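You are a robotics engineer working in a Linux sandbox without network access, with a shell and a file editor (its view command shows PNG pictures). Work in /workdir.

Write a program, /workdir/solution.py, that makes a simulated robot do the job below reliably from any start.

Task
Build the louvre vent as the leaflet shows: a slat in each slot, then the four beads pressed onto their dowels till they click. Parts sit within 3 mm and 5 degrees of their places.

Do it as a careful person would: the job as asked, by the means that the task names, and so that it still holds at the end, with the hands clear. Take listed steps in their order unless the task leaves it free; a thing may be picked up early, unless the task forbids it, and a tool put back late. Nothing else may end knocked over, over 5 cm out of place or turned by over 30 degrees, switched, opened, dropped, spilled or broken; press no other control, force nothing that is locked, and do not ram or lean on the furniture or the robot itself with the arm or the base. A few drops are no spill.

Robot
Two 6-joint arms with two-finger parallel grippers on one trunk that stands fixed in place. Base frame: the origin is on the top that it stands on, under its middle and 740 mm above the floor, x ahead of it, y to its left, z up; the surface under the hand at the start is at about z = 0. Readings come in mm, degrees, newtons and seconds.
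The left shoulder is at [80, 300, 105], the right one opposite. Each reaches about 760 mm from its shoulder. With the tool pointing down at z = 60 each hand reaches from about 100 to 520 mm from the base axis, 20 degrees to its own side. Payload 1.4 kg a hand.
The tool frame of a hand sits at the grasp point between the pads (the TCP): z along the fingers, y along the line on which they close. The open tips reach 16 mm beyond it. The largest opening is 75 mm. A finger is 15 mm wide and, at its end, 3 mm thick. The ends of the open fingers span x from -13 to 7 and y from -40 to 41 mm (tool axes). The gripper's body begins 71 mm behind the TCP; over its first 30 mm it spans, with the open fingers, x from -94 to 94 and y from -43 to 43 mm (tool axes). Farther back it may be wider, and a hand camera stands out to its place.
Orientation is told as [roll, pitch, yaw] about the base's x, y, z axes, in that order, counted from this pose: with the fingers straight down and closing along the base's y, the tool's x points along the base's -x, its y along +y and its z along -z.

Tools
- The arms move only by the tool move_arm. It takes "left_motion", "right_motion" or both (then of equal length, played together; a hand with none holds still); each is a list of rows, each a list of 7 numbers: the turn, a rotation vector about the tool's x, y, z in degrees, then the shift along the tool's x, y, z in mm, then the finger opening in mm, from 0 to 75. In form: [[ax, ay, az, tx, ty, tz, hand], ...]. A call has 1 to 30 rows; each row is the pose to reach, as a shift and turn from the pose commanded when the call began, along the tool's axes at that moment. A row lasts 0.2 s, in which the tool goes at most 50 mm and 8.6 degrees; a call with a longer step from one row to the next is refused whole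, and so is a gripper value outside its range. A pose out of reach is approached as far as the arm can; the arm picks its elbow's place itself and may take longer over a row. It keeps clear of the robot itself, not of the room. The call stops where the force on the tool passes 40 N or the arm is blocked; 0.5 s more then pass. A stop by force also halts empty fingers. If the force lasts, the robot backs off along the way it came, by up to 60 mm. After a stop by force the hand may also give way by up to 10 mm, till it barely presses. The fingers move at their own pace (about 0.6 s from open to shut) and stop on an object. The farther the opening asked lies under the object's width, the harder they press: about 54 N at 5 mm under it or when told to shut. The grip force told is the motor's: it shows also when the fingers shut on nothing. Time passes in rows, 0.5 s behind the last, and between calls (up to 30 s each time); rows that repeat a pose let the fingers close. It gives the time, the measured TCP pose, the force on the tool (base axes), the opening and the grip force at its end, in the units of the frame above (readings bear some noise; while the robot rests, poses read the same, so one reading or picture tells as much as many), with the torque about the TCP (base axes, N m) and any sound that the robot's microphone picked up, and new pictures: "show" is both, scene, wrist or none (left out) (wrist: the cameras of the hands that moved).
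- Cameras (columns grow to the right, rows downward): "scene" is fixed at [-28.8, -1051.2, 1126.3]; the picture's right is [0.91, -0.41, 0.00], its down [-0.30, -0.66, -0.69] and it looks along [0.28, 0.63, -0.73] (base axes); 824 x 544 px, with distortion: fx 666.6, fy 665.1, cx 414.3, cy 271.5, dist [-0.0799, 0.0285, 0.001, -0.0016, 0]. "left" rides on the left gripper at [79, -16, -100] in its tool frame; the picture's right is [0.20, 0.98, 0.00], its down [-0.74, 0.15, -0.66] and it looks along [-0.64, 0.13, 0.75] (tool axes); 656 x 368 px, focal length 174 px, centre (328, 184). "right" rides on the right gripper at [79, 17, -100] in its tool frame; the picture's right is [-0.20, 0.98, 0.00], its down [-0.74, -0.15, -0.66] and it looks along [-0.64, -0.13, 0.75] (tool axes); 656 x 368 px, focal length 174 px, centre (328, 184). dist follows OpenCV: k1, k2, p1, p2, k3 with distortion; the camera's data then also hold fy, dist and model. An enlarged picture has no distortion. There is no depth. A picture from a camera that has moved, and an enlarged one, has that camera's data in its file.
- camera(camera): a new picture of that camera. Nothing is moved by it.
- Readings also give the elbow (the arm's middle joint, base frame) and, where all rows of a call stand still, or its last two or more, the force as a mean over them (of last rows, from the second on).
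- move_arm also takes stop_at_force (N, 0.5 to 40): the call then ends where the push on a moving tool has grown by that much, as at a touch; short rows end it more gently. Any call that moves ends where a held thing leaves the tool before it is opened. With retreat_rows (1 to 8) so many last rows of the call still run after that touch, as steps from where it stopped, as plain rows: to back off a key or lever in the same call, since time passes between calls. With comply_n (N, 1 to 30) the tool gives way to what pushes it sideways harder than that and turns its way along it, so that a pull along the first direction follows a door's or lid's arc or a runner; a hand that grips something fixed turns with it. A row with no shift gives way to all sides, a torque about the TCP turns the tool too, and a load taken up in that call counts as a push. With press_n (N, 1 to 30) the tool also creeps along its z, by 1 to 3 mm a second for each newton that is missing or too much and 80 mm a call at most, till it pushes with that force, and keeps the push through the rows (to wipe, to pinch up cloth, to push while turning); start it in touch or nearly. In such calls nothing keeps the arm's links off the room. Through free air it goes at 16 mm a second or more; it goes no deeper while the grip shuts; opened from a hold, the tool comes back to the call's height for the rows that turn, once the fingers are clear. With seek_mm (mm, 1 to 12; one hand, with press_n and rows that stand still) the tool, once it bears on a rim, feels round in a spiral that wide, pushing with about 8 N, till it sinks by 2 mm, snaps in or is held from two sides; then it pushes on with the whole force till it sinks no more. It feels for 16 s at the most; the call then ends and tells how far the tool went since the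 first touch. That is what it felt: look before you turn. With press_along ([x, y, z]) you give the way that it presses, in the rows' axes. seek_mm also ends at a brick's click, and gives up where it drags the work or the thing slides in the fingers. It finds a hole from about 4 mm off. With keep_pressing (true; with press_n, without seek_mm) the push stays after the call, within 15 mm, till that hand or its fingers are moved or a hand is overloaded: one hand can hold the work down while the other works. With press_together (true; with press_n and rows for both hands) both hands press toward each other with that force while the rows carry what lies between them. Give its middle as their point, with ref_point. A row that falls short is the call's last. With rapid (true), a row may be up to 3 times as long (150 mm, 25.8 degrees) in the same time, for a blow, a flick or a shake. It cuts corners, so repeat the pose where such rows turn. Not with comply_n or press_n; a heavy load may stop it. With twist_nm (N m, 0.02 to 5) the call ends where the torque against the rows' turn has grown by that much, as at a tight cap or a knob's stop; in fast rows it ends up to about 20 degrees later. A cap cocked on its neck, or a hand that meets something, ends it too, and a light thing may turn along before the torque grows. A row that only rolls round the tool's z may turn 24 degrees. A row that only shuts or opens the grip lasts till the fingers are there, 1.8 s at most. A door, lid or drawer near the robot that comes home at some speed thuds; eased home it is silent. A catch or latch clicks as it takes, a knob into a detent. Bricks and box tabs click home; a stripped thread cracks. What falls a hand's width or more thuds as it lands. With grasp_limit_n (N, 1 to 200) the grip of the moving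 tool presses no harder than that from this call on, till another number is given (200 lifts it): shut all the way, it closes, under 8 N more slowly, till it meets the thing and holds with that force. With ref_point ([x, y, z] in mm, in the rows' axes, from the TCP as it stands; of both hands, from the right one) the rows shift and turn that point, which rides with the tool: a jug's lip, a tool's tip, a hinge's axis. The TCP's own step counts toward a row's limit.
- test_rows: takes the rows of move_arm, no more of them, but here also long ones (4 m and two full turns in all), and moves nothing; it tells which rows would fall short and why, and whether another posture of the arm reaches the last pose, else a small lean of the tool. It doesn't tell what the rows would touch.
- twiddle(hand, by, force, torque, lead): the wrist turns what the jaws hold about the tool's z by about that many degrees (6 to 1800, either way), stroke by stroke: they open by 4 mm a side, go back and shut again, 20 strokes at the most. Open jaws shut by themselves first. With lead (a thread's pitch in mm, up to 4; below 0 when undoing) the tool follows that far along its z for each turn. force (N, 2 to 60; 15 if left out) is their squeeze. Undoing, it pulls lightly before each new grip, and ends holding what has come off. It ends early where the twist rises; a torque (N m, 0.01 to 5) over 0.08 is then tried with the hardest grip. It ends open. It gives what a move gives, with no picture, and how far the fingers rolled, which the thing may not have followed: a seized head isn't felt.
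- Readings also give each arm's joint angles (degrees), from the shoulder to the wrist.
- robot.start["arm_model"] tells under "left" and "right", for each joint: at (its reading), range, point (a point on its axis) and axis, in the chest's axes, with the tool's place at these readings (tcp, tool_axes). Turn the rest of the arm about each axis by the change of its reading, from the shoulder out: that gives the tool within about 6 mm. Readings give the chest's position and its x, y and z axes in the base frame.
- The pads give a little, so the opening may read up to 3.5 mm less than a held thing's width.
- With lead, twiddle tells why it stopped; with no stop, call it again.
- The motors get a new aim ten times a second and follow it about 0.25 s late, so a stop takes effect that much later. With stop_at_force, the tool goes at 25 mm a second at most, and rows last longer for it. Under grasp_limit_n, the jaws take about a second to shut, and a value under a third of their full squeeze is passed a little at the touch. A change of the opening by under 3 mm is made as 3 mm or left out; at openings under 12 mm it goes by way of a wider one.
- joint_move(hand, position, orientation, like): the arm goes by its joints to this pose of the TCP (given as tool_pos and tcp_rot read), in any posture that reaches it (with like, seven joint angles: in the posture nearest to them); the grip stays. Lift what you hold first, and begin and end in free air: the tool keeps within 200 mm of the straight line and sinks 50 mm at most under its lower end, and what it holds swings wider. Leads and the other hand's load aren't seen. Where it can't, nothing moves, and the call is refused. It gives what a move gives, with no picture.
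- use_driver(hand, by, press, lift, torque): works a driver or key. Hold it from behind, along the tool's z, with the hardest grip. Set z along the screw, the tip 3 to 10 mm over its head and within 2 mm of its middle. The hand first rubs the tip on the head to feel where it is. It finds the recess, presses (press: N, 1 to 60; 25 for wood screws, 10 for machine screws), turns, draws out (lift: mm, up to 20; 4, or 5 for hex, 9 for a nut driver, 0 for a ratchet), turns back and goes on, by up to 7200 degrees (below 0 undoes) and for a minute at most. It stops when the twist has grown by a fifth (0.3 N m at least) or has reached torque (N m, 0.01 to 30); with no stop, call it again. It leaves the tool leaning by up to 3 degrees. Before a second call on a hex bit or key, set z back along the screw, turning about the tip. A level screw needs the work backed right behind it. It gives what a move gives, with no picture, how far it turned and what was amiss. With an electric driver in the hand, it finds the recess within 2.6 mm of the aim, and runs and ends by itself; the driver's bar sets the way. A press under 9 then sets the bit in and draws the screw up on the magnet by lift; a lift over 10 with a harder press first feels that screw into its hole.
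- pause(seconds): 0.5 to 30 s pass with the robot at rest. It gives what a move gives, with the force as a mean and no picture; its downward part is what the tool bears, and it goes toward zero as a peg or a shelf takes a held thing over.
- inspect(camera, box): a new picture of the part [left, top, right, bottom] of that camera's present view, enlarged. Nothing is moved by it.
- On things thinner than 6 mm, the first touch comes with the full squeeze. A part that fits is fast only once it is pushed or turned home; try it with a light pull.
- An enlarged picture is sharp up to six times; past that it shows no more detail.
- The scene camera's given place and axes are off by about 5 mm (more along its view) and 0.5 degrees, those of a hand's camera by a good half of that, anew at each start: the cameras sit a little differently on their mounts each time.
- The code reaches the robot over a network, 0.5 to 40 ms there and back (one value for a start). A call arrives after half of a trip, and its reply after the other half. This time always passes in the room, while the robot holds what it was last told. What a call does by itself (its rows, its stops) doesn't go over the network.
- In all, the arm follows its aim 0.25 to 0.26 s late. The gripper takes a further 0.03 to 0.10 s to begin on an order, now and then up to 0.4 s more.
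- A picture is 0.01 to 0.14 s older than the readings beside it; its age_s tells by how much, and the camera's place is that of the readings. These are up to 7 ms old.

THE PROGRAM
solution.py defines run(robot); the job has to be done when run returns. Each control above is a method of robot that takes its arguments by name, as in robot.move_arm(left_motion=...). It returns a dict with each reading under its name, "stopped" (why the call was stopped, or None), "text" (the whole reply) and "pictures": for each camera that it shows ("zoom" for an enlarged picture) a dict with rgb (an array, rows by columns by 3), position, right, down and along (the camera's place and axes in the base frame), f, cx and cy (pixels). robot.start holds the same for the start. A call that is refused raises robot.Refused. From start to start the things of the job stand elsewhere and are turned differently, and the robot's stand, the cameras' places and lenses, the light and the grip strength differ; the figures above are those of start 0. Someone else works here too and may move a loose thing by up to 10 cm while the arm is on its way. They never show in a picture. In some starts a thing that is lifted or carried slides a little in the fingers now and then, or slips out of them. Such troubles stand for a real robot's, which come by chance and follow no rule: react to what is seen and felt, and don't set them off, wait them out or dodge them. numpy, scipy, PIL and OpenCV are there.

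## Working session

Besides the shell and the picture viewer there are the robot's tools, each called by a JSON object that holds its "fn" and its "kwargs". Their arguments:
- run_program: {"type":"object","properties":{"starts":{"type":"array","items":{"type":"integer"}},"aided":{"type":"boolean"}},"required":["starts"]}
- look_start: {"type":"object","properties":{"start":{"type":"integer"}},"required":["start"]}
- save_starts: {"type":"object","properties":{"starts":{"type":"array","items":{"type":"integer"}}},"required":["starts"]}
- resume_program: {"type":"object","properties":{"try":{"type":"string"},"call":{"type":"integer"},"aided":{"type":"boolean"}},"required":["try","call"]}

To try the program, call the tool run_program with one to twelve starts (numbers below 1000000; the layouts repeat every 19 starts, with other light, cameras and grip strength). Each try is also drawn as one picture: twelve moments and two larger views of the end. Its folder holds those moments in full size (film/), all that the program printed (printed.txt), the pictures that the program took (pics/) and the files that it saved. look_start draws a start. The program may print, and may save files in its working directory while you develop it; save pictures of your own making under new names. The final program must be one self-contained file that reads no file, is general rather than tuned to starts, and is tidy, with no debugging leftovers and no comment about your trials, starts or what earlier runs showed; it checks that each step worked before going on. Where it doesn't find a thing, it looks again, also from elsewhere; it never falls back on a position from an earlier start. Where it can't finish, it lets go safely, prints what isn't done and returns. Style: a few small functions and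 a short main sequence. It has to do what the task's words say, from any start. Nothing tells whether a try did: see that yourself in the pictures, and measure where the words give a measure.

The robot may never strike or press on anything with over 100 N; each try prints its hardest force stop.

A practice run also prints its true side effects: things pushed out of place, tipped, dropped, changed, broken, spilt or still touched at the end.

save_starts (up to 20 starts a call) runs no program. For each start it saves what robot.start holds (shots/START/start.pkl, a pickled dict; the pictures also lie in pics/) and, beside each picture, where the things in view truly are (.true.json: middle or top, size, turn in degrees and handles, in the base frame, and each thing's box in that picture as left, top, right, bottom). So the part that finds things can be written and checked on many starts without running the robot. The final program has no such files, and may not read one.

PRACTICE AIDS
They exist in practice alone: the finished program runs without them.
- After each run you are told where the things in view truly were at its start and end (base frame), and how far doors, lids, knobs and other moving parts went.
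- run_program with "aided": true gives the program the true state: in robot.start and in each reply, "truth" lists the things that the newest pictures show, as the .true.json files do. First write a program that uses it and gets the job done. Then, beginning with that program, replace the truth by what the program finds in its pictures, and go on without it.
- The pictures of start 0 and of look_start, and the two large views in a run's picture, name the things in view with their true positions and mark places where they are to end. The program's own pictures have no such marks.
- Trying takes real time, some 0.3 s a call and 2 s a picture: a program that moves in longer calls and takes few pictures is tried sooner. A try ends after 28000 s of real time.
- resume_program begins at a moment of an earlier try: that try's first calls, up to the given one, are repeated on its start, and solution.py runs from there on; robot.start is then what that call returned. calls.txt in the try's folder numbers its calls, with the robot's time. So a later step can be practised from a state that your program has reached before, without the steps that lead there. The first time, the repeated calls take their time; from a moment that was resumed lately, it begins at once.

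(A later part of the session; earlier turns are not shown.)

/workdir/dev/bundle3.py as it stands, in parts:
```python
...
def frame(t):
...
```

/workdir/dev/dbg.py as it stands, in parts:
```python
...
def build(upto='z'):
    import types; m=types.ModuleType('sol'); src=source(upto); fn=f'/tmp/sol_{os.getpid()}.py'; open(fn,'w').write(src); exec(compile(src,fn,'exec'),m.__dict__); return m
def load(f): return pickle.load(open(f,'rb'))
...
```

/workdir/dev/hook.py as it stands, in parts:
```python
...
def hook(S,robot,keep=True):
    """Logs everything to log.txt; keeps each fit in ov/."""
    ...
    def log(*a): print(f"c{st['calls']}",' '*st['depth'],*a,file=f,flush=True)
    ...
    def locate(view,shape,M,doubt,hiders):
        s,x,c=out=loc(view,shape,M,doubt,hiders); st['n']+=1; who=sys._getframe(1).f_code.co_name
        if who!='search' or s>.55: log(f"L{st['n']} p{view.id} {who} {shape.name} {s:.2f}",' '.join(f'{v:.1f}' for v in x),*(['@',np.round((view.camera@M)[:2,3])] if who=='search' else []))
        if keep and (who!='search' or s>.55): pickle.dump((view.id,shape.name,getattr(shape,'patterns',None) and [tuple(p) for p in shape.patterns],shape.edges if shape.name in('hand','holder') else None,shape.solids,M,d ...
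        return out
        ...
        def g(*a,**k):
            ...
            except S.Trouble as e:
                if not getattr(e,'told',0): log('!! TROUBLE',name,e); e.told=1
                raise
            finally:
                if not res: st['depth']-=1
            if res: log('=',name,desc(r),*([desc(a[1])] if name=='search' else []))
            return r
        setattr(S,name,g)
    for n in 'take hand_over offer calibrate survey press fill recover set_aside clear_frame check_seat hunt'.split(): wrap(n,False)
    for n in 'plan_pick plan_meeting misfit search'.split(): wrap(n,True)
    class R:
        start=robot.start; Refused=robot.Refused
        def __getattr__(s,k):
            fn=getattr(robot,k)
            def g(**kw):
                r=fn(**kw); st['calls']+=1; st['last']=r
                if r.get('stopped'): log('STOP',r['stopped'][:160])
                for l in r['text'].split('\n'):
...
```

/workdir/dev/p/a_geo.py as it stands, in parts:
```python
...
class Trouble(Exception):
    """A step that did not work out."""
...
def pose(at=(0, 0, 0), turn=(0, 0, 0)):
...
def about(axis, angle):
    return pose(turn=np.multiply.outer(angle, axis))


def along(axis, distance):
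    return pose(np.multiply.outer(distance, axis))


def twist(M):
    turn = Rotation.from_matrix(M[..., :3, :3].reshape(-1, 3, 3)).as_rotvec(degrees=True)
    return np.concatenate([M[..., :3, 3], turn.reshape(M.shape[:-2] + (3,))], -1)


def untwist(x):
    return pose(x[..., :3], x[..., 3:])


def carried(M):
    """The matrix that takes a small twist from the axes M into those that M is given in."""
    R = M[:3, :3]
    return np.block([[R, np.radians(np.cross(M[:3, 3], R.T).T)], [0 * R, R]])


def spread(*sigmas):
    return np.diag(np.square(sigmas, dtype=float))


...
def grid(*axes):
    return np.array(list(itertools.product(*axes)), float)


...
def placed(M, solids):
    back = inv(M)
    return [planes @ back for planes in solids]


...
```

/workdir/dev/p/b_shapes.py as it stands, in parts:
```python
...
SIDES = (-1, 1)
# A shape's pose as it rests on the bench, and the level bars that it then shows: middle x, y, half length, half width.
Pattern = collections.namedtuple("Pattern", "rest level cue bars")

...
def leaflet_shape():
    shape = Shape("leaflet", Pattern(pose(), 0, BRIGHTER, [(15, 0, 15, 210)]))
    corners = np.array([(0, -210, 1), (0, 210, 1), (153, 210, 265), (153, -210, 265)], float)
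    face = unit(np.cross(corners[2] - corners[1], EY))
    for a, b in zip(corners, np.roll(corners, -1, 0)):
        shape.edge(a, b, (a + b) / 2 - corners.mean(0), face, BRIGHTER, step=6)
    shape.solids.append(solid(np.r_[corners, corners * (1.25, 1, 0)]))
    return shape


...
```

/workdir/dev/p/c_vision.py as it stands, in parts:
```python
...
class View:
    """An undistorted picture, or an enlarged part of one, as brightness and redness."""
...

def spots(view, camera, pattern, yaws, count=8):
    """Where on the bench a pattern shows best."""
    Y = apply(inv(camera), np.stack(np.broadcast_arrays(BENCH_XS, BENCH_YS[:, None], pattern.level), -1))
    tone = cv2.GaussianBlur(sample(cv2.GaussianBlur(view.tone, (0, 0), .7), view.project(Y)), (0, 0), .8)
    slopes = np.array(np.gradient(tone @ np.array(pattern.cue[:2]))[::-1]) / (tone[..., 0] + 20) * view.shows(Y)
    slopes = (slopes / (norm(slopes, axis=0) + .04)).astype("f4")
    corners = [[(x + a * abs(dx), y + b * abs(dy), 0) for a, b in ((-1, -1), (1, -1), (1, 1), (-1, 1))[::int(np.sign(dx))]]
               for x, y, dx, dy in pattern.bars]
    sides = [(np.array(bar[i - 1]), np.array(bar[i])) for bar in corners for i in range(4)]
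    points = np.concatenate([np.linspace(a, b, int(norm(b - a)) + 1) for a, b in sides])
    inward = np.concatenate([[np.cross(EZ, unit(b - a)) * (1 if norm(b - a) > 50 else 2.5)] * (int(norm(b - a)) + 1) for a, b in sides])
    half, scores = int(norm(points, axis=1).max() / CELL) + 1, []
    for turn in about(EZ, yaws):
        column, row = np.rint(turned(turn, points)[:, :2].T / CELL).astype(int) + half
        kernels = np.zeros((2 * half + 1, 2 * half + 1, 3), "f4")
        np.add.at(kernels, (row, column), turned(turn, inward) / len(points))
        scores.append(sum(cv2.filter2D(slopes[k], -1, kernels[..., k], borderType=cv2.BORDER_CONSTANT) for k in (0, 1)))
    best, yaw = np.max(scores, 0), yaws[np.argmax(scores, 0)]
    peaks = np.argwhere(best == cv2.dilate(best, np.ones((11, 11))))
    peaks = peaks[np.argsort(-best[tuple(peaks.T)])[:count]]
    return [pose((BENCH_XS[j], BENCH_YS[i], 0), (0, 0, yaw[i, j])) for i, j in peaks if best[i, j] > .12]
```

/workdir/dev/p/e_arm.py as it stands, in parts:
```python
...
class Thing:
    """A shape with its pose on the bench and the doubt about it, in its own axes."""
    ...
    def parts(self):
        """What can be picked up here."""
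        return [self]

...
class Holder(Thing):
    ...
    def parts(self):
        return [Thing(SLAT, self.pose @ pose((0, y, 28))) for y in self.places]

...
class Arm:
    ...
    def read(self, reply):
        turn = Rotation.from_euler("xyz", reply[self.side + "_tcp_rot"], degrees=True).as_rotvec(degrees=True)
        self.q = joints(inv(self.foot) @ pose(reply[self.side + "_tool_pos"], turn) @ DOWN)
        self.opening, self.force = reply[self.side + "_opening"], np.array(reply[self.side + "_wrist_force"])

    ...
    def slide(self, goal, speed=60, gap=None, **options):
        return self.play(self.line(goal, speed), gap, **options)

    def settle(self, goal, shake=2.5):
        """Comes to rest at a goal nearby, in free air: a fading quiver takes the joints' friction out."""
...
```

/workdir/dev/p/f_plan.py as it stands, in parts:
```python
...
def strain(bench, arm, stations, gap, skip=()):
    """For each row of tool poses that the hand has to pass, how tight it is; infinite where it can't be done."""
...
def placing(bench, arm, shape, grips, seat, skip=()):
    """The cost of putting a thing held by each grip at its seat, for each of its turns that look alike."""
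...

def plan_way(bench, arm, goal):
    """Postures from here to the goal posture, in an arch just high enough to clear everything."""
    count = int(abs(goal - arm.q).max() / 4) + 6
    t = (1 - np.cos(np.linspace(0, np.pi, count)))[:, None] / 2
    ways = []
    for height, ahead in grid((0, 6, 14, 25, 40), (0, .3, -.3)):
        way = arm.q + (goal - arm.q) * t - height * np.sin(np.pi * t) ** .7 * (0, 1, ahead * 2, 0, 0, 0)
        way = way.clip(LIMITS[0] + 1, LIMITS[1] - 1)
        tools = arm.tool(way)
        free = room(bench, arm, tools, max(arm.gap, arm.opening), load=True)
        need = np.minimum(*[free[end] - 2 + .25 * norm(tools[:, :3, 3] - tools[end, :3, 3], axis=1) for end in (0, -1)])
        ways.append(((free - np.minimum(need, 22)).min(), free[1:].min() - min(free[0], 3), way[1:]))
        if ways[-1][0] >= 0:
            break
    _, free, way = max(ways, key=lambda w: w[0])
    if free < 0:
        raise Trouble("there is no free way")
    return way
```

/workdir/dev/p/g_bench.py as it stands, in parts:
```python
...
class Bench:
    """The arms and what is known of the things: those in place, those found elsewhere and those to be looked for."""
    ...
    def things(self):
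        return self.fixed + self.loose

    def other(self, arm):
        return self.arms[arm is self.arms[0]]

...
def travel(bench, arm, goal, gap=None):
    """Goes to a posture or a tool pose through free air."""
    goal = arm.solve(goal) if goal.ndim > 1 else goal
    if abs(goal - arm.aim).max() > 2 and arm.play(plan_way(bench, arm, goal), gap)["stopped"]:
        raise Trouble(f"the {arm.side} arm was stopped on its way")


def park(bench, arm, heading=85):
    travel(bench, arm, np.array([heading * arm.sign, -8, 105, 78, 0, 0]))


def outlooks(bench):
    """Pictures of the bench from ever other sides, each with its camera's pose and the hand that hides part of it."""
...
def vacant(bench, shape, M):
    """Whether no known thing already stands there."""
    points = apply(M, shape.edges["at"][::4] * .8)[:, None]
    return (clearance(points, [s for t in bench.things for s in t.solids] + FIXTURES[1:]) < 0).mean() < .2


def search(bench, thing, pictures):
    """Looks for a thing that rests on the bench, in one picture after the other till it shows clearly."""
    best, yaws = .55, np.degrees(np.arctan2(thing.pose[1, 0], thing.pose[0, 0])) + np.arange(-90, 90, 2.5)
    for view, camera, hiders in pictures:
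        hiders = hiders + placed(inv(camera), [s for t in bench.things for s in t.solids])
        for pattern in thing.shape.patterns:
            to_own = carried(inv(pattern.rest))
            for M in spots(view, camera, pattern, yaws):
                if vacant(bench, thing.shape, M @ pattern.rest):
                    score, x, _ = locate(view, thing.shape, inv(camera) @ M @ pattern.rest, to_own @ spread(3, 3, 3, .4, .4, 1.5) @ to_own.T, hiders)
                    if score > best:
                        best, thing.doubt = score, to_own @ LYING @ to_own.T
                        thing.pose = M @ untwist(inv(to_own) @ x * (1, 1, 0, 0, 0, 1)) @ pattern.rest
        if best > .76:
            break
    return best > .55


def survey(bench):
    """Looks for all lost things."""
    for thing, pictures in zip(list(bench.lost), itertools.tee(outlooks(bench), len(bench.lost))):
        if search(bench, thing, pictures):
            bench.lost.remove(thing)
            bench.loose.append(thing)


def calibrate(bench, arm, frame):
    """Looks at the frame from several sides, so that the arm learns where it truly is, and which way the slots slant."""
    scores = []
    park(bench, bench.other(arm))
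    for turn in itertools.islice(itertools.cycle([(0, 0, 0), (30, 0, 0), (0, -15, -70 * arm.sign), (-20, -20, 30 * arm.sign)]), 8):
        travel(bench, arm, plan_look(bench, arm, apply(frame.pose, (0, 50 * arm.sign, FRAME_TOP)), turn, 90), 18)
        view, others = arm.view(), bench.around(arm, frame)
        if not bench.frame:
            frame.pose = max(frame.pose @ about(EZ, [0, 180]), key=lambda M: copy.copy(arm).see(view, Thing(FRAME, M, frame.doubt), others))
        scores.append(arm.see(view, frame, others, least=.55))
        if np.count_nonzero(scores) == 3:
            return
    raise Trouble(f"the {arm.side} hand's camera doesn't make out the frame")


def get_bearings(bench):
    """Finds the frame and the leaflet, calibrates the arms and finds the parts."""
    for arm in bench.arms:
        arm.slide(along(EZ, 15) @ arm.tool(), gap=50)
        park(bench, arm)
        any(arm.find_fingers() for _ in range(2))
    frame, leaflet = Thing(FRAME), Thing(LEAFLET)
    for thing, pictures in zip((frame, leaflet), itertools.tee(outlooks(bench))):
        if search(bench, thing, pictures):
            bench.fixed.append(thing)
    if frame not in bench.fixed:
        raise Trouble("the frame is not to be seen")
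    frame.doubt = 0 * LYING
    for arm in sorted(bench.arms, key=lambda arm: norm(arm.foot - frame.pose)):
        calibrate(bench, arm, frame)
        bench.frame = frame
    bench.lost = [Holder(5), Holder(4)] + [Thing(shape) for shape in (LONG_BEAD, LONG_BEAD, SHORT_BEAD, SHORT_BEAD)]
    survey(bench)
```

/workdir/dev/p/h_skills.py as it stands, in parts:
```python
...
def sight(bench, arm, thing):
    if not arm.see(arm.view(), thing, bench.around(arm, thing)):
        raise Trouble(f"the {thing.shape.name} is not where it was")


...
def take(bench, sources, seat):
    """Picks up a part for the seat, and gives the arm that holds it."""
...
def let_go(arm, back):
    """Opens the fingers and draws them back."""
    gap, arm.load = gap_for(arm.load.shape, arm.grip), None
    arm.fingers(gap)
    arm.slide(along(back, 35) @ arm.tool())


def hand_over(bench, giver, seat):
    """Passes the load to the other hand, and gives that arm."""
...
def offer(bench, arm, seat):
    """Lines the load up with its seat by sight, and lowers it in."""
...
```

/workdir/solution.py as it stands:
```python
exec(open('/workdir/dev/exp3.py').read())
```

View /workdir/v/a.png

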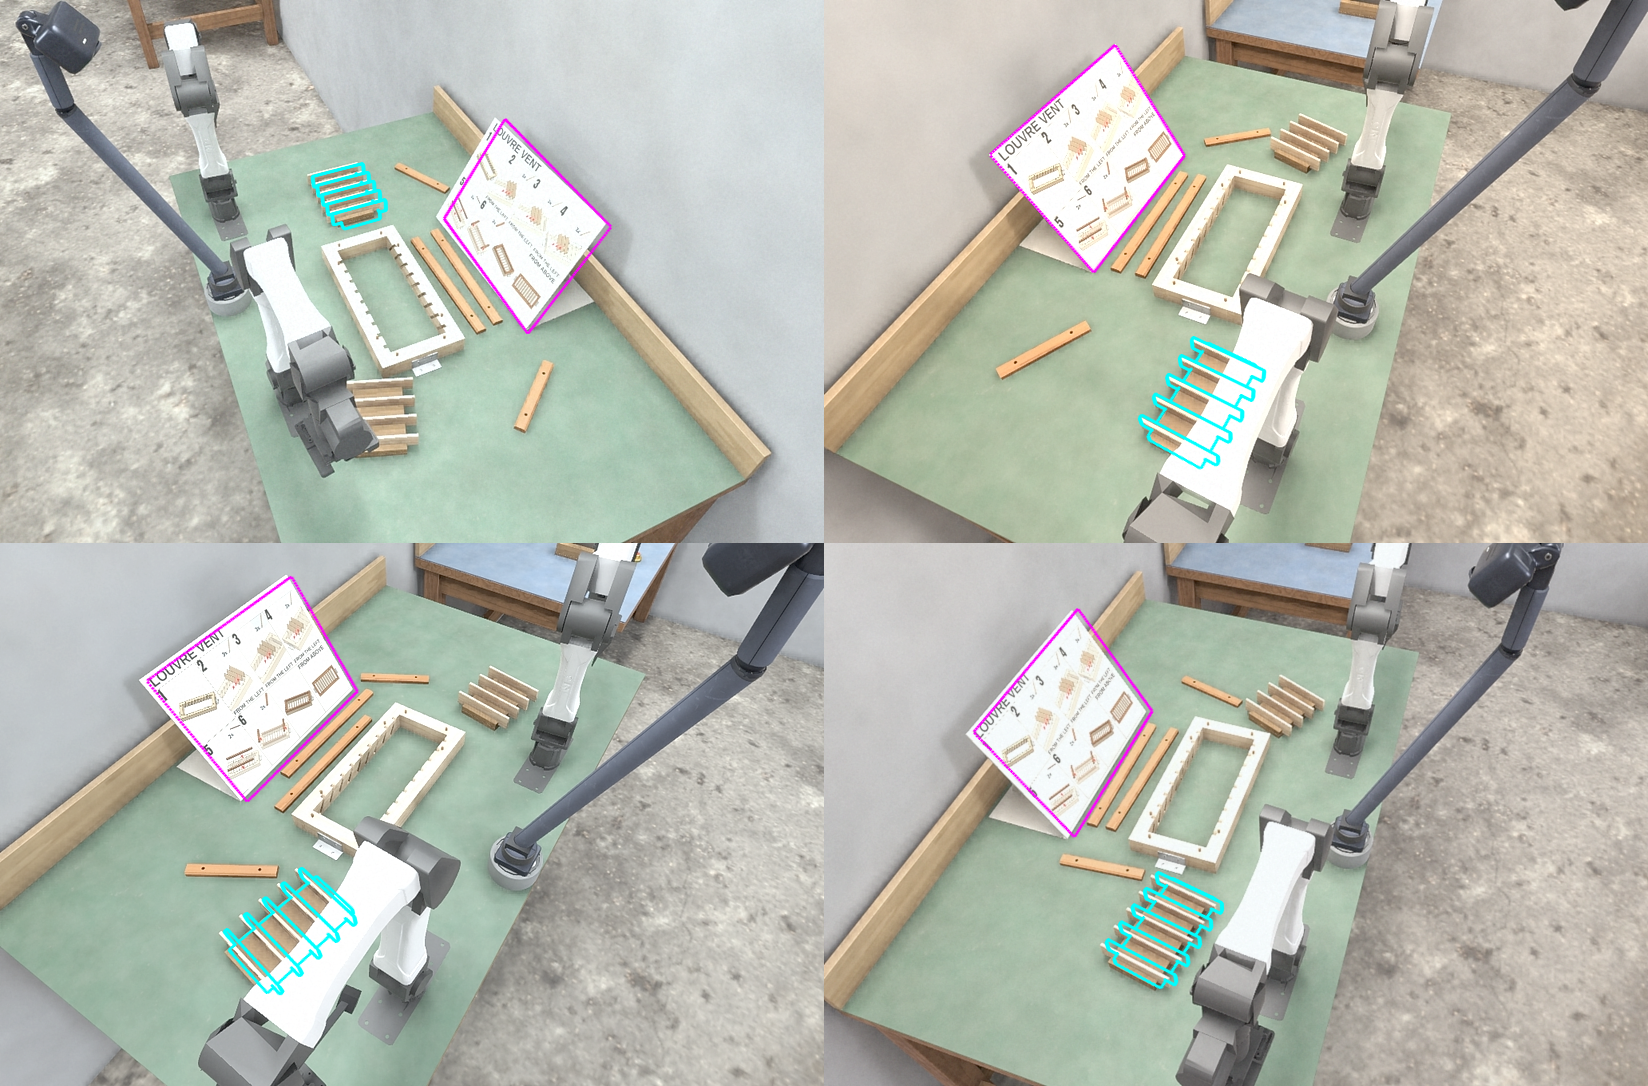

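```bash
cd /workdir/dev && cat > ed.py <<'E'
def sub(f,a,b,n=1):
    f='/workdir/dev/p/'+[g for g in __import__('os').listdir('/workdir/dev/p') if g.startswith(f)][0]
    s=open(f).read(); assert a in s,(f,a[:60]); open(f,'w').write(s.replace(a,b,n))
def cut(f,a,b,new):
    """replace from the start of a up to the start of b (or the end)"""
    f='/workdir/dev/p/'+[g for g in __import__('os').listdir('/workdir/dev/p') if g.startswith(f)][0]
    s=open(f).read(); i=s.index(a); j=s.index(b,i+1) if b else len(s); open(f,'w').write(s[:i]+new+s[j:])
E
python3 - <<'E'
from ed import *
sub('b','''# A shape's pose as it rests on the bench, and the level bars that it then shows: middle x, y, half length, half width.
Pattern = collections.namedtuple("Pattern", "rest level cue bars")''','''# A shape's pose as it rests on the bench, the level bars that it then shows (middle x, y, half length, half width),
# and how closely these tell its place.
Pattern = collections.namedtuple("Pattern", "rest level cue bars slack", defaults=[3])''')
sub('b','[(15, 0, 15, 210)]))','[(40, 0, 40, 210)], 40))')
sub('c','def spots(view, camera, pattern, yaws, count=8):','def spots(view, camera, pattern, yaws):')
sub('c','[:count]]','[:30]]')
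cut('g','def search(','def calibrate','''def sightings(bench, thing, view, camera, hiders):
    """Where in a picture the thing may be resting on the bench: for each place a score, the shape, a pose and its doubt."""
    hiders = hiders + placed(inv(camera), [s for t in bench.things for s in t.solids])
    yaws = np.degrees(np.arctan2(thing.pose[1, 0], thing.pose[0, 0])) + np.arange(-90, 90, 2.5)
    for pattern in thing.shape.patterns:
        own, rest = carried(inv(pattern.rest)), pattern.rest
        doubt = own @ spread(pattern.slack, pattern.slack, 2 + pattern.slack / 5, .4, .4, 1.5) @ own.T
        for M in [M for M in spots(view, camera, pattern, yaws) if vacant(bench, thing.shape, M @ rest)][:7]:
            score, x, _ = locate(view, thing.shape, inv(camera) @ M @ rest, doubt, hiders)
            yield score, thing.shape, M @ untwist(inv(own) @ x * (1, 1, 0, 0, 0, 1)) @ rest, own @ LYING @ own.T


def claim(bench, seen, least):
    """Takes the best sightings for lost things."""
    for score, shape, M, doubt in sorted(seen, key=lambda sighting: -sighting[0]):
        thing = next((t for t in bench.lost if t.shape is shape), None)
        if thing and score > least and vacant(bench, shape, M):
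            thing.pose, thing.doubt = M, doubt
            bench.lost.remove(thing)
            bench.loose.append(thing)


def survey(bench, clear=.8):
    """Looks for the lost things in one picture after the other, till each has shown clearly."""
    seen = []
    for picture in outlooks(bench):
        for thing in {t.shape: t for t in bench.lost}.values():
            if thing in bench.lost:
                seen += sightings(bench, thing, *picture)
                claim(bench, seen, .88)
        claim(bench, seen, clear)
        if not bench.lost:
            return
    claim(bench, seen, .5)


''')
cut('g','    frame, leaflet = Thing','    frame.doubt','''    frame = Thing(FRAME)
    bench.lost = [frame, Thing(LEAFLET)]
    survey(bench, .6)
    if frame in bench.lost:
        raise Trouble("the frame is not to be seen")
    bench.fixed, bench.loose = bench.loose, []
''')
sub('g','''            if thing in bench.lost:
                seen += sightings(bench, thing, *picture)
                claim(bench, seen, .88)
''','''            seen += sightings(bench, thing, *picture)
''')
E
sed -i "s/who!='search'/who!='sightings'/g; s/who=='search'/who=='sightings'/; s/misfit search/misfit/" hook.py
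cat > t7.py <<'E'
from dbg import *; import truth; S=build('g'); globals().update({k:v for k,v in S.__dict__.items() if not k.startswith('__')})
for i in map(int,sys.argv[1:]):
    D=load(f'../runs/009_start{i}/survey.pkl'); v=View(D['full']); T=truth.things(i); t0=time.time()
    class Rb: start=D['start']
    b=Bench(Rb); o=[]
    for n,t in [('frame',Thing(FRAME)),('leaflet',Thing(LEAFLET))]:
        seen=list(sightings(b,t,v,v.camera,[])); o.append(' '.join(f'{s:.2f}'+('*' if norm(M[:2,3]-T[n][0][:2])<35 else '') for s,_,M,_ in seen))
    print(i,' | '.join(o),round(time.time()-t0))
E
export OMP_NUM_THREADS=1; (python3 t7.py 0 1 2 3 4 > /tmp/a.txt 2>&1 &) ; python3 t7.py 5 6 7 8 9 > /tmp/b.txt 2>&1; sleep 3; cat /tmp/a.txt /tmp/b.txt
```

```text
0 0.97* 0.59 0.46 0.45 0.29 0.59 0.37 | 0.94* 0.94* 0.94* 0.22 0.94* 0.94* 0.94* 3
1 0.66* 0.31 0.22 0.28 0.29 0.19 0.18 | 0.47 0.52 0.94* 0.28 0.20 0.94* 0.46 3
2 0.76* 0.80* 0.59 0.52 0.63 0.20 0.42 | 0.86* 0.86* 0.76* 0.87* 0.86* 0.87* 0.87* 3
3 0.20* 0.34* 0.18 0.19 0.19 0.19 0.14 | 0.00 0.00 0.00 0.90* 0.00 0.00 0.91* 1
4 0.82* 0.36 0.32 0.28 0.48 0.22 0.41 | 0.95* 0.95* 0.95* 0.95* 0.95* 0.95* 0.16 3
5 0.96* 0.49 0.42 0.41 0.25 0.36 0.26 | 0.31 0.95* 0.95* 0.29 0.95* 0.95* 0.95* 3
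6 0.78* 0.45 0.42 0.40 0.48 0.31 0.29 | 0.93* 0.23 0.93* 0.17 0.19 0.25 0.93* 3
7 0.87* 0.42 0.45 0.49 0.37 0.25 0.24 | 0.95* 0.26 0.95* 0.95* 0.95* 0.95* 0.95* 3
8 0.96* 0.54 0.62 0.47 0.27 0.39 0.22 | 0.39 0.38 0.39 0.28 0.27 0.95* 0.95* 3
9 0.84* 0.63 0.38 0.48 0.28 0.62 0.21 | 0.95* 0.95* 0.95* 0.95* 0.95* 0.95* 0.95* 3
```

```bash
cd /workdir/dev && python3 - <<'E'
from ed import *
sub('g','def survey(bench, clear=.8):','def survey(bench):')
sub('g','claim(bench, seen, clear)','claim(bench, seen, .78)')
sub('g','survey(bench, .6)','survey(bench)')
sub('f','def plan_way(','''def plan_press(bench, spot):
    """The arm and the tool pose that best set the shut fingertips on a spot, against its z."""
    yaw, tilt = grid(range(0, 360, 30), range(-30, 31, 10)).T
    tools = spot @ about(EZ, yaw) @ about(EY, tilt) @ DOWN @ along(EZ, -16)
    stations = along(spot[:3, 2], [12, 35]) @ tools[:, None]
    costs = np.array([(tilt / 15) ** 2 + strain(bench, arm, stations, 0, [bench.other(arm)]) + norm(arm.tool() - spot) / 400 for arm in bench.arms])
    if np.isinf(costs.min()):
        raise Trouble("no hand can press there")
    i, k = np.unravel_index(costs.argmin(), costs.shape)
    return bench.arms[i], tools[k]


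def plan_way(''')
E
cat >> p/h_skills.py <<'E'


def press(bench, spot, force):
    """Pushes on a spot with the shut fingertips, and tells whether something clicked."""
    arm, tool = plan_press(bench, spot)
    up = spot[:3, 2]
    park(bench, bench.other(arm))
    travel(bench, arm, along(up, 35) @ tool, 0)
    sight(bench, arm, bench.frame)
    arm.settle(along(up, 12) @ tool)
    reply = arm.slide(along(up, -20) @ tool, 10, stop_at_force=force)
    arm.slide(along(up, 35) @ tool)
    return "click" in reply["text"]
E
cat > p/i_main.py <<'E'


# ---------------------------------------------------------------- the job

def seats_in(frame):
    """All places to be filled, in the leaflet's order."""
    slots = [frame @ pose((0, y, FRAME_TOP), (SLANT, 0, 0)) @ along(EZ, -24.4) for y in SLOT_YS]
    return ([Seat(SLAT, M, 42.4, 10) for M in slots]
            + [Seat(LONG_BEAD, frame @ pose((s * 76.5, 0, 46), (0, 0, 90)), 10, 4) for s in (1, -1)]
            + [Seat(SHORT_BEAD, frame @ pose((0, s * 177, 46)), 10, 4) for s in SIDES])


def deliver(bench, arm, seat):
    """Brings the load into its seat, by way of the other hand if this one can't."""
    for _ in range(4):
        costs = placing(bench, arm, seat.shape, arm.grip[None], seat)[0]
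        if np.isfinite(costs.min()):
            break
        arm = hand_over(bench, arm, seat)
    else:
        raise Trouble(f"no hand gets a fit grip on the {seat.shape.name}")
    part, arm.grip = arm.load, arm.grip @ seat.shape.alike[costs.argmin()]
    offer(bench, arm, seat)
    let_go(arm, seat.pose[:3, 2])
    part.pose = seat.pose
    return part


def fill(bench, seat):
    sources = [t for t in bench.loose if any(part.shape is seat.shape for part in t.parts())]
    part = deliver(bench, take(bench, sources, seat), seat)
    bench.loose.remove(part)
    bench.fixed.append(part)
    if seat.shape is not SLAT:
        for s in SIDES:
            press(bench, seat.pose @ pose((s * seat.shape.hole, 0, 6)), 30)


def run(robot):
    bench = Bench(robot)
    get_bearings(bench)
    for seat in seats_in(bench.frame.pose):
        fill(bench, seat)
E
cat > exp4.py <<'E'
import os; os.environ['OMP_NUM_THREADS']='1'
import sys; sys.path.insert(0,'/workdir/dev')
from hook import *
cv2.setNumThreads(1)
S=build()
def run(robot):
    R,st=hook(S,robot)
    try:
        b=S.Bench(R); S.get_bearings(b); S.log([(t.shape.name,np.round(S.twist(t.pose)[[0,1,5]]).tolist()) for t in b.things],[t.shape.name for t in b.lost])
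        seats=S.seats_in(b.frame.pose)
        for k in eval(open('/workdir/dev/seats.txt').read()): S.fill(b,seats[k])
    except Exception as e: S.log(traceback.format_exc()[-600:]); print('FAIL',e)
    print(st['calls'],round(time.time()-st['t0']))
E
echo "[9,11]" > seats.txt; echo "exec(open('/workdir/dev/exp4.py').read())" > ../solution.py; sed -i "s/'take hand_over/'take deliver hand_over/" hook.py
```

```text
(no output)
```

{"fn": "run_program", "kwargs": {"starts": [0,2]}}

```text
start 0: the program ran to its end; ended at 124 s after 53 calls; force stops 0; side effects: lv long0 is still touched; picture: runs/010_start0/film.png
truly, at the start (base frame, mm): louvre slat middle [365.0, 315.0, 28.0], turned -91.0 degrees; louvre slat middle [364.0, 273.0, 28.0], turned -91.0 degrees; louvre slat middle [364.0, 231.0, 28.0], turned -91.0 degrees; louvre slat middle [363.0, 189.0, 28.0], turned -91.0 degrees; louvre slat middle [362.0, 147.0, 28.0], turned -91.0 degrees; louvre slat middle [217.0, -371.0, 28.0], turned -110.0 degrees; louvre slat middle [203.0, -411.0, 28.0], turned -110.0 degrees; louvre slat middle [189.0, -450.0, 28.0], turned -110.0 degrees; louvre slat middle [175.0, -490.0, 28.0], turned -110.0 degrees; long bead middle [481.0, -157.0, 6.0], turned -88.0 degrees; short bead middle [595.0, 226.0, 6.0], turned 28.0 degrees; long bead middle [533.0, -150.0, 6.0], turned -90.0 degrees; short bead middle [507.0, -510.0, 6.0], turned -51.0 degrees; slat holder middle [364.0, 231.0, 11.0], turned -91.0 degrees; slat holder middle [196.0, -430.0, 11.0], turned -110.0 degrees
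truly, at the end (base frame, mm): louvre slat middle [365.0, 315.0, 28.0], turned -91.0 degrees; louvre slat middle [364.0, 273.0, 28.0], turned -91.0 degrees; louvre slat middle [364.0, 231.0, 28.0], turned -91.0 degrees; louvre slat middle [363.0, 189.0, 28.0], turned -91.0 degrees; louvre slat middle [362.0, 147.0, 28.0], turned -91.0 degrees; louvre slat middle [217.0, -371.0, 28.0], turned -110.0 degrees; louvre slat middle [203.0, -411.0, 28.0], turned -110.0 degrees; louvre slat middle [189.0, -450.0, 28.0], turned -110.0 degrees; louvre slat middle [175.0, -490.0, 28.0], turned -110.0 degrees; long bead middle [412.0, -150.0, 49.0], turned -90.0 degrees; short bead middle [595.0, 226.0, 6.0], turned 28.0 degrees; long bead middle [533.0, -150.0, 6.0], turned -90.0 degrees; short bead middle [507.0, -510.0, 6.0], turned -51.0 degrees; leaflet middle [666.0, -142.0, 133.0], turned -88.0 degrees; slat holder middle [196.0, -430.0, 11.0], turned -110.0 degrees; slat holder middle [364.0, 231.0, 11.0], turned -91.0 degrees
FAIL the long bead didn't go in
53 118

start 2: the program ran to its end; ended at 124 s after 39 calls; force stops 0; side effects: none; picture: runs/010_start2/film.png
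truly, at the start (base frame, mm): louvre slat middle [256.0, 434.0, 28.0], turned -101.0 degrees; louvre slat middle [248.0, 393.0, 28.0], turned -101.0 degrees; louvre slat middle [240.0, 351.0, 28.0], turned -101.0 degrees; louvre slat middle [232.0, 310.0, 28.0], turned -101.0 degrees; louvre slat middle [224.0, 269.0, 28.0], turned -101.0 degrees; louvre slat middle [302.0, -302.0, 28.0], turned -126.0 degrees; louvre slat middle [278.0, -335.0, 28.0], turned -126.0 degrees; louvre slat middle [253.0, -369.0, 28.0], turned -126.0 degrees; louvre slat middle [228.0, -403.0, 28.0], turned -126.0 degrees; long bead middle [431.0, -56.0, 6.0], turned -90.0 degrees; short bead middle [389.0, 539.0, 6.0], turned -72.0 degrees; long bead middle [478.0, -14.0, 6.0], turned -88.0 degrees; short bead middle [515.0, -343.0, 6.0], turned 61.0 degrees; slat holder middle [265.0, -352.0, 11.0], turned -126.0 degrees; slat holder middle [240.0, 351.0, 11.0], turned -101.0 degrees; leaflet middle [618.0, -1.0, 133.0], turned -89.0 degrees
truly, at the end (base frame, mm): louvre slat middle [256.0, 434.0, 28.0], turned -101.0 degrees; louvre slat middle [248.0, 393.0, 28.0], turned -101.0 degrees; louvre slat middle [240.0, 351.0, 28.0], turned -101.0 degrees; louvre slat middle [232.0, 310.0, 28.0], turned -101.0 degrees; louvre slat middle [224.0, 269.0, 28.0], turned -101.0 degrees; louvre slat middle [302.0, -302.0, 28.0], turned -126.0 degrees; louvre slat middle [278.0, -335.0, 28.0], turned -126.0 degrees; louvre slat middle [253.0, -369.0, 28.0], turned -126.0 degrees; louvre slat middle [228.0, -403.0, 28.0], turned -126.0 degrees; long bead middle [431.0, -56.0, 6.0], turned -90.0 degrees; short bead middle [389.0, 539.0, 6.0], turned -72.0 degrees; long bead middle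 [478.0, -14.0, 6.0], turned -88.0 degrees; short bead middle [515.0, -343.0, 6.0], turned 61.0 degrees; slat holder middle [265.0, -352.0, 11.0], turned -126.0 degrees; slat holder middle [240.0, 351.0, 11.0], turned -101.0 degrees
FAIL no long bead can be reached
39 131
```

```bash
cd /workdir/runs; cat 010_start0/log.txt | cut -c1-200; echo; grep -v sightings 010_start2/log.txt | cut -c1-400
```

```text
c3  L1 p3 find_fingers hand 0.86 -0.3 1.4 -4.7 0.0 -0.0 -0.1
c6  L2 p4 find_fingers hand 0.88 -0.4 -1.5 -2.8 -0.0 0.1 0.1
c6  > survey t11
c7   L3 p5 sightings frame 0.97 -0.8 -1.3 0.4 0.3 0.1 -0.1 @ [ 323. -141.]
c7   L4 p5 sightings frame 0.59 0.5 -6.5 -3.6 0.0 0.0 -0.2 @ [323. -96.]
c7   L8 p5 sightings frame 0.59 -1.3 3.6 1.8 -0.0 0.1 -0.1 @ [ 323. -216.]
c7   L9 p5 sightings frame 0.67 -1.6 5.7 2.9 0.1 0.1 -0.1 @ [ 323. -186.]
c7   L10 p5 sightings leaflet 0.94 98.8 -44.9 -2.2 0.7 -0.1 0.3 @ [458. -96.]
c7   L11 p5 sightings leaflet 0.94 97.9 5.9 -2.0 0.7 -0.1 0.3 @ [ 461. -147.]
c7   L13 p5 sightings leaflet 0.94 155.9 -41.6 -2.0 0.7 -0.1 0.3 @ [ 401. -102.]
c7   L15 p5 sightings leaflet 0.94 99.7 -95.8 -2.4 0.7 -0.1 0.3 @ [455. -45.]
c7   L16 p5 sightings leaflet 0.94 155.1 12.3 -1.8 0.7 -0.1 0.3 @ [ 404. -156.]
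c7  > calibrate right frame@[322, -142, 0] t14
c10   L17 p6 see frame 0.97 13.6 -10.7 -1.7 -1.0 -0.2 -0.9
c10   L18 p6 see frame 0.73 -13.6 10.6 -1.7 1.0 0.3 -0.9
c10   L19 p6 see frame 0.97 13.6 -10.7 -1.7 -1.0 -0.2 -0.9
c12   L20 p7 see frame 0.97 -0.6 1.3 -0.0 -0.0 0.8 -0.0
c12   L21 p7 see frame 0.71 0.7 -1.4 0.3 0.0 -0.9 0.0
c12   L22 p7 see frame 0.97 -0.6 1.3 -0.0 -0.0 0.8 -0.0
c14   L23 p8 see frame 0.97 1.6 -1.3 0.1 -0.2 -0.3 0.2
c14   L24 p8 see frame 0.68 -1.7 1.2 0.5 0.2 0.3 0.2
c14   L25 p8 see frame 0.97 1.6 -1.3 0.1 -0.2 -0.3 0.2
c14  > calibrate left frame@[322, -142, 0] t29
c19   L26 p9 see frame 0.97 7.2 -16.6 8.9 -2.1 0.5 -0.3
c21   L27 p10 see frame 0.96 0.5 -0.1 0.7 -0.0 -0.2 -0.1
c23   L28 p11 see frame 0.97 2.6 1.7 0.3 -0.2 0.1 0.2
c23  > survey t47
c26   L29 p12 sightings holder 0.93 -1.5 1.9 2.2 0.2 0.1 1.2 @ [353. 240.]
c26   L30 p12 sightings holder 0.63 -0.3 -2.2 -1.9 0.1 0.0 0.8 @ [350. 198.]
c26   L31 p12 sightings holder 0.65 -1.3 -1.8 -1.7 0.2 0.0 0.8 @ [353. 282.]
c26   L32 p12 sightings holder 0.64 -1.5 1.0 1.0 0.0 0.0 0.1 @ [ 191. -405.]
c26   L33 p12 sightings holder 0.58 -0.7 0.9 0.9 0.1 0.0 0.1 @ [ 176. -444.]
c26   L34 p12 sightings holder 0.65 -0.4 1.8 1.7 0.1 -0.0 0.8 @ [350. 156.]
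c26   L43 p12 sightings holder 0.93 1.0 1.6 2.1 0.1 0.0 1.1 @ [350. 219.]
c26   L44 p12 sightings holder 0.77 -1.8 -1.8 -1.8 0.2 0.0 0.9 @ [353. 261.]
c26   L45 p12 sightings holder 0.71 -5.7 0.9 0.8 0.0 -0.0 0.1 @ [ 188. -426.]
c26   L46 p12 sightings holder 0.63 0.1 1.8 1.8 0.1 -0.0 0.8 @ [350. 177.]
c26   L47 p12 sightings holder 0.61 -3.1 -1.3 -1.9 0.1 -0.1 0.3 @ [356. 303.]
c26   L48 p12 sightings holder 0.63 -6.2 1.5 0.5 0.0 -0.1 -0.1 @ [ 203. -387.]
c26   L57 p12 sightings long bead 0.91 -0.2 1.1 0.5 -0.0 0.0 -0.4 @ [ 467. -150.]
c26   L58 p12 sightings long bead 0.91 -0.6 2.0 1.0 -0.0 0.0 -0.2 @ [ 518. -144.]
c26   L59 p12 sightings long bead 0.66 0.4 0.3 -0.2 -0.0 0.0 -0.4 @ [ 470. -198.]
c26   L62 p12 sightings long bead 0.59 -0.0 1.3 0.9 -0.0 -0.0 0.2 @ [611. 171.]
c26   L64 p12 sightings short bead 0.89 -0.4 0.5 -0.4 -0.0 0.1 -1.0 @ [ 494. -504.]
c26   L65 p12 sightings short bead 0.85 -0.0 1.5 1.1 -0.0 0.0 -0.2 @ [581. 234.]
c26   L66 p12 sightings short bead 0.62 2.0 1.6 -0.9 -0.0 -0.0 -0.2 @ [464. -69.]
c26   L67 p12 sightings short bead 0.66 -1.7 0.7 1.0 -0.0 -0.0 -0.4 @ [ 470. -228.]
c26   L68 p12 sightings short bead 0.66 -1.9 1.5 1.4 -0.0 -0.0 -0.3 @ [ 518. -222.]
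c26   L69 p12 sightings short bead 0.62 1.5 0.4 -1.0 -0.0 -0.0 -0.2 @ [521. -63.]
c26   L70 p12 sightings short bead 0.61 0.2 0.4 -0.1 -0.0 -0.0 -0.1 @ [ 467. -120.]
c28   L85 p14 sightings holder 0.57 3.4 0.1 -0.2 -0.1 0.2 0.3 @ [ 171. -469.]
c28   L87 p14 sightings holder 0.87 2.5 0.3 0.1 -0.1 0.2 0.3 @ [ 186. -430.]
c28   L89 p14 sightings holder 0.66 1.9 0.8 -1.3 0.0 0.1 0.3 @ [ 202. -392.]
c28   L92 p14 sightings holder 0.87 -4.0 1.1 0.2 -0.1 0.1 0.3 @ [ 192. -434.]
c28  [('frame', [322.0, -142.0, -0.0]), ('leaflet', [558.0, -137.0, 3.0]), ('holder', [352.0, 242.0, -1.0]), ('long bead', [468.0, -150.0, -88.0]), ('long bead', [520.0, -143.0, -90.0]), ('short bead'
c28  > fill seat long bead@[399, -142, 46] t73
c28   > take seat long bead@[399, -142, 46] t73
c28    = plan_pick right long bead@[468, -150, 6] long bead@[468, -150, 6] [-45, 0, 21, -179, 0, 16]
c31    L99 p15 see long bead 0.95 -1.8 -0.1 -0.3 -0.0 0.1 0.2
c31    = plan_pick right long bead@[468, -148, 6] long bead@[468, -148, 6] [-45, 0, 21, -179, 0, 16]
c34    L100 p16 see long bead 0.95 0.4 1.0 -0.5 0.0 0.1 -0.0
c40    L101 p17 see_load long bead 0.93 0.8 -0.0 0.7 -0.1 -0.2 -0.1
c40   > deliver right seat long bead@[399, -142, 46] t93
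c40    > offer right seat long bead@[399, -142, 46] t93
c42     L102 p18 see_load long bead 0.92 0.1 -0.1 -0.4 -0.3 -0.1 0.0
c42     L103 p18 see frame 0.90 -0.2 0.3 -0.2 0.1 0.1 0.0
c42     = misfit 1.38 [36.8, 37.2]
c44     L104 p19 see_load long bead 0.93 -0.3 0.1 0.2 0.2 0.4 -0.1
c44     L105 p19 see frame 0.95 0.2 -0.2 0.2 0.1 0.1 -0.0
c44     = misfit 1.54 [21.4, 17.9]
c47     L106 p20 see_load long bead 0.92 0.3 -0.1 0.2 -0.3 -0.7 0.1
c47     L107 p20 see frame 0.87 0.0 -0.2 -0.1 0.0 0.1 0.0
c47     = misfit 0.48 [13.7, 16.6]
c49     L108 p21 see_load long bead 0.92 -0.1 0.0 0.2 0.1 0.1 -0.0
c49     L109 p21 see frame 0.94 0.1 -0.0 0.6 -0.0 -0.0 0.0
c49     = misfit 0.98 [14.2, 14.0]
c51     L110 p22 see_load long bead 0.93 0.1 0.0 0.0 -0.1 -0.2 0.1
c51     L111 p22 see frame 0.87 0.3 0.3 -0.1 0.0 -0.0 -0.0
c51     = misfit 0.27 [14.6, 15.8]
c53     L112 p23 see_load long bead 0.89 0.2 -0.0 1.0 -0.0 -0.8 0.0
c53     L113 p23 see frame 0.89 -0.0 0.2 -0.7 0.0 0.1 0.0
c53     = misfit 0.86 [3.2, 7.6]
c53     !! TROUBLE offer the long bead didn't go in
c53  hook.py", line 33, in g
    try: r=fn(*a,**k)
           ~~^^^^^^^^
  File "/tmp/sol_2712.py", line 1033, in fill
    part = deliver(bench, take(bench, sources, seat), seat)
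  File "/workdir/dev/hook.py", line 33, in g
    try: r=fn(*a,**k)
           ~~^^^^^^^^
  File "/tmp/sol_2712.py", line 1025, in deliver
    offer(bench, arm, seat)
    ~~~~~^^^^^^^^^^^^^^^^^^
  File "/workdir/dev/hook.py", line 33, in g
    try: r=fn(*a,**k)
           ~~^^^^^^^^
  File "/tmp/sol_2712.py", line 989, in offer
    raise Trouble(f"the {seat.shape.name} didn't go in")
sol.Trouble: the long bead didn't go in


c3  L1 p3 find_fingers hand 0.89 -3.5 -1.3 0.2 -0.1 -0.0 0.1
c6  L2 p4 find_fingers hand 0.90 -3.4 -3.6 0.7 0.2 -0.1 -0.0
c6  > survey t13
c7  > calibrate left frame@[295, 5, 0] t17
c10   L17 p6 see frame 0.97 -10.0 -7.8 -0.0 -0.2 0.7 0.8
c10   L18 p6 see frame 0.73 10.0 7.8 -0.0 0.2 -0.7 0.8
c10   L19 p6 see frame 0.97 -10.0 -7.8 -0.0 -0.2 0.7 0.8
c12   L20 p7 see frame 0.97 0.9 1.1 0.5 0.0 -0.2 0.0
c12   L21 p7 see frame 0.72 -0.9 -1.1 0.5 -0.0 0.2 0.0
c12   L22 p7 see frame 0.97 0.9 1.1 0.5 0.0 -0.2 0.0
c14   L23 p8 see frame 0.97 0.0 -1.4 1.1 -0.3 -0.1 -0.2
c14   L24 p8 see frame 0.73 -0.0 1.4 1.2 0.3 0.1 -0.2
c14   L25 p8 see frame 0.97 0.0 -1.4 1.1 -0.3 -0.1 -0.2
c14  > calibrate right frame@[295, 5, 0] t33
c19   L26 p9 see frame 0.97 -11.1 9.5 7.0 3.4 -0.8 -1.2
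c21   L27 p10 see frame 0.96 1.5 -1.4 1.0 0.1 -0.0 -0.3
c23   L28 p11 see frame 0.98 -0.1 1.5 1.5 0.2 -0.2 0.3
c23  > survey t51
c39  [('leaflet', [533.0, 5.0, 2.0]), ('frame', [295.0, 5.0, 0.0]), ('holder', [251.0, 364.0, -11.0]), ('long bead', [498.0, -3.0, -88.0]), ('short bead', [533.0, -337.0, -29.0]), ('holder', [268.0, -353.0, -36.0]), ('short bead', [387.0, 556.0, 18.0]), ('long bead', [473.0, -17.0, -87.0])] []
c39  > fill seat long bead@[371, 5, 46] t131
c39   > take seat long bead@[371, 5, 46] t131
c39    !! TROUBLE plan_pick no long bead can be reached
c39  nch, sources, seat), seat)
                          ~~~~^^^^^^^^^^^^^^^^^^^^^^
  File "/workdir/dev/hook.py", line 33, in g
    try: r=fn(*a,**k)
           ~~^^^^^^^^
  File "/tmp/sol_2716.py", line 921, in take
    arm, source, part, grip = plan_pick(bench, bench.arms, sources, seat)
                              ~~~~~~~~~^^^^^^^^^^^^^^^^^^^^^^^^^^^^^^^^^^
  File "/workdir/dev/hook.py", line 33, in g
    try: r=fn(*a,**k)
           ~~^^^^^^^^
  File "/tmp/sol_2716.py", line 686, in plan_pick
    raise Trouble(f"no {seat.shape.name} can be reached")
sol.Trouble: no long bead can be reached
```

```bash
cd /workdir/dev; wc -l p/*; python3 show.py 010_start0 110+111 112+113 p22 p23
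```

```text
   91 p/a_geo.py
  143 p/b_shapes.py
  143 p/c_vision.py
   39 p/d_kin.py
  167 p/e_arm.py
  175 p/f_plan.py
  130 p/g_bench.py
  114 p/h_skills.py
   43 p/i_main.py
 1045 total
```

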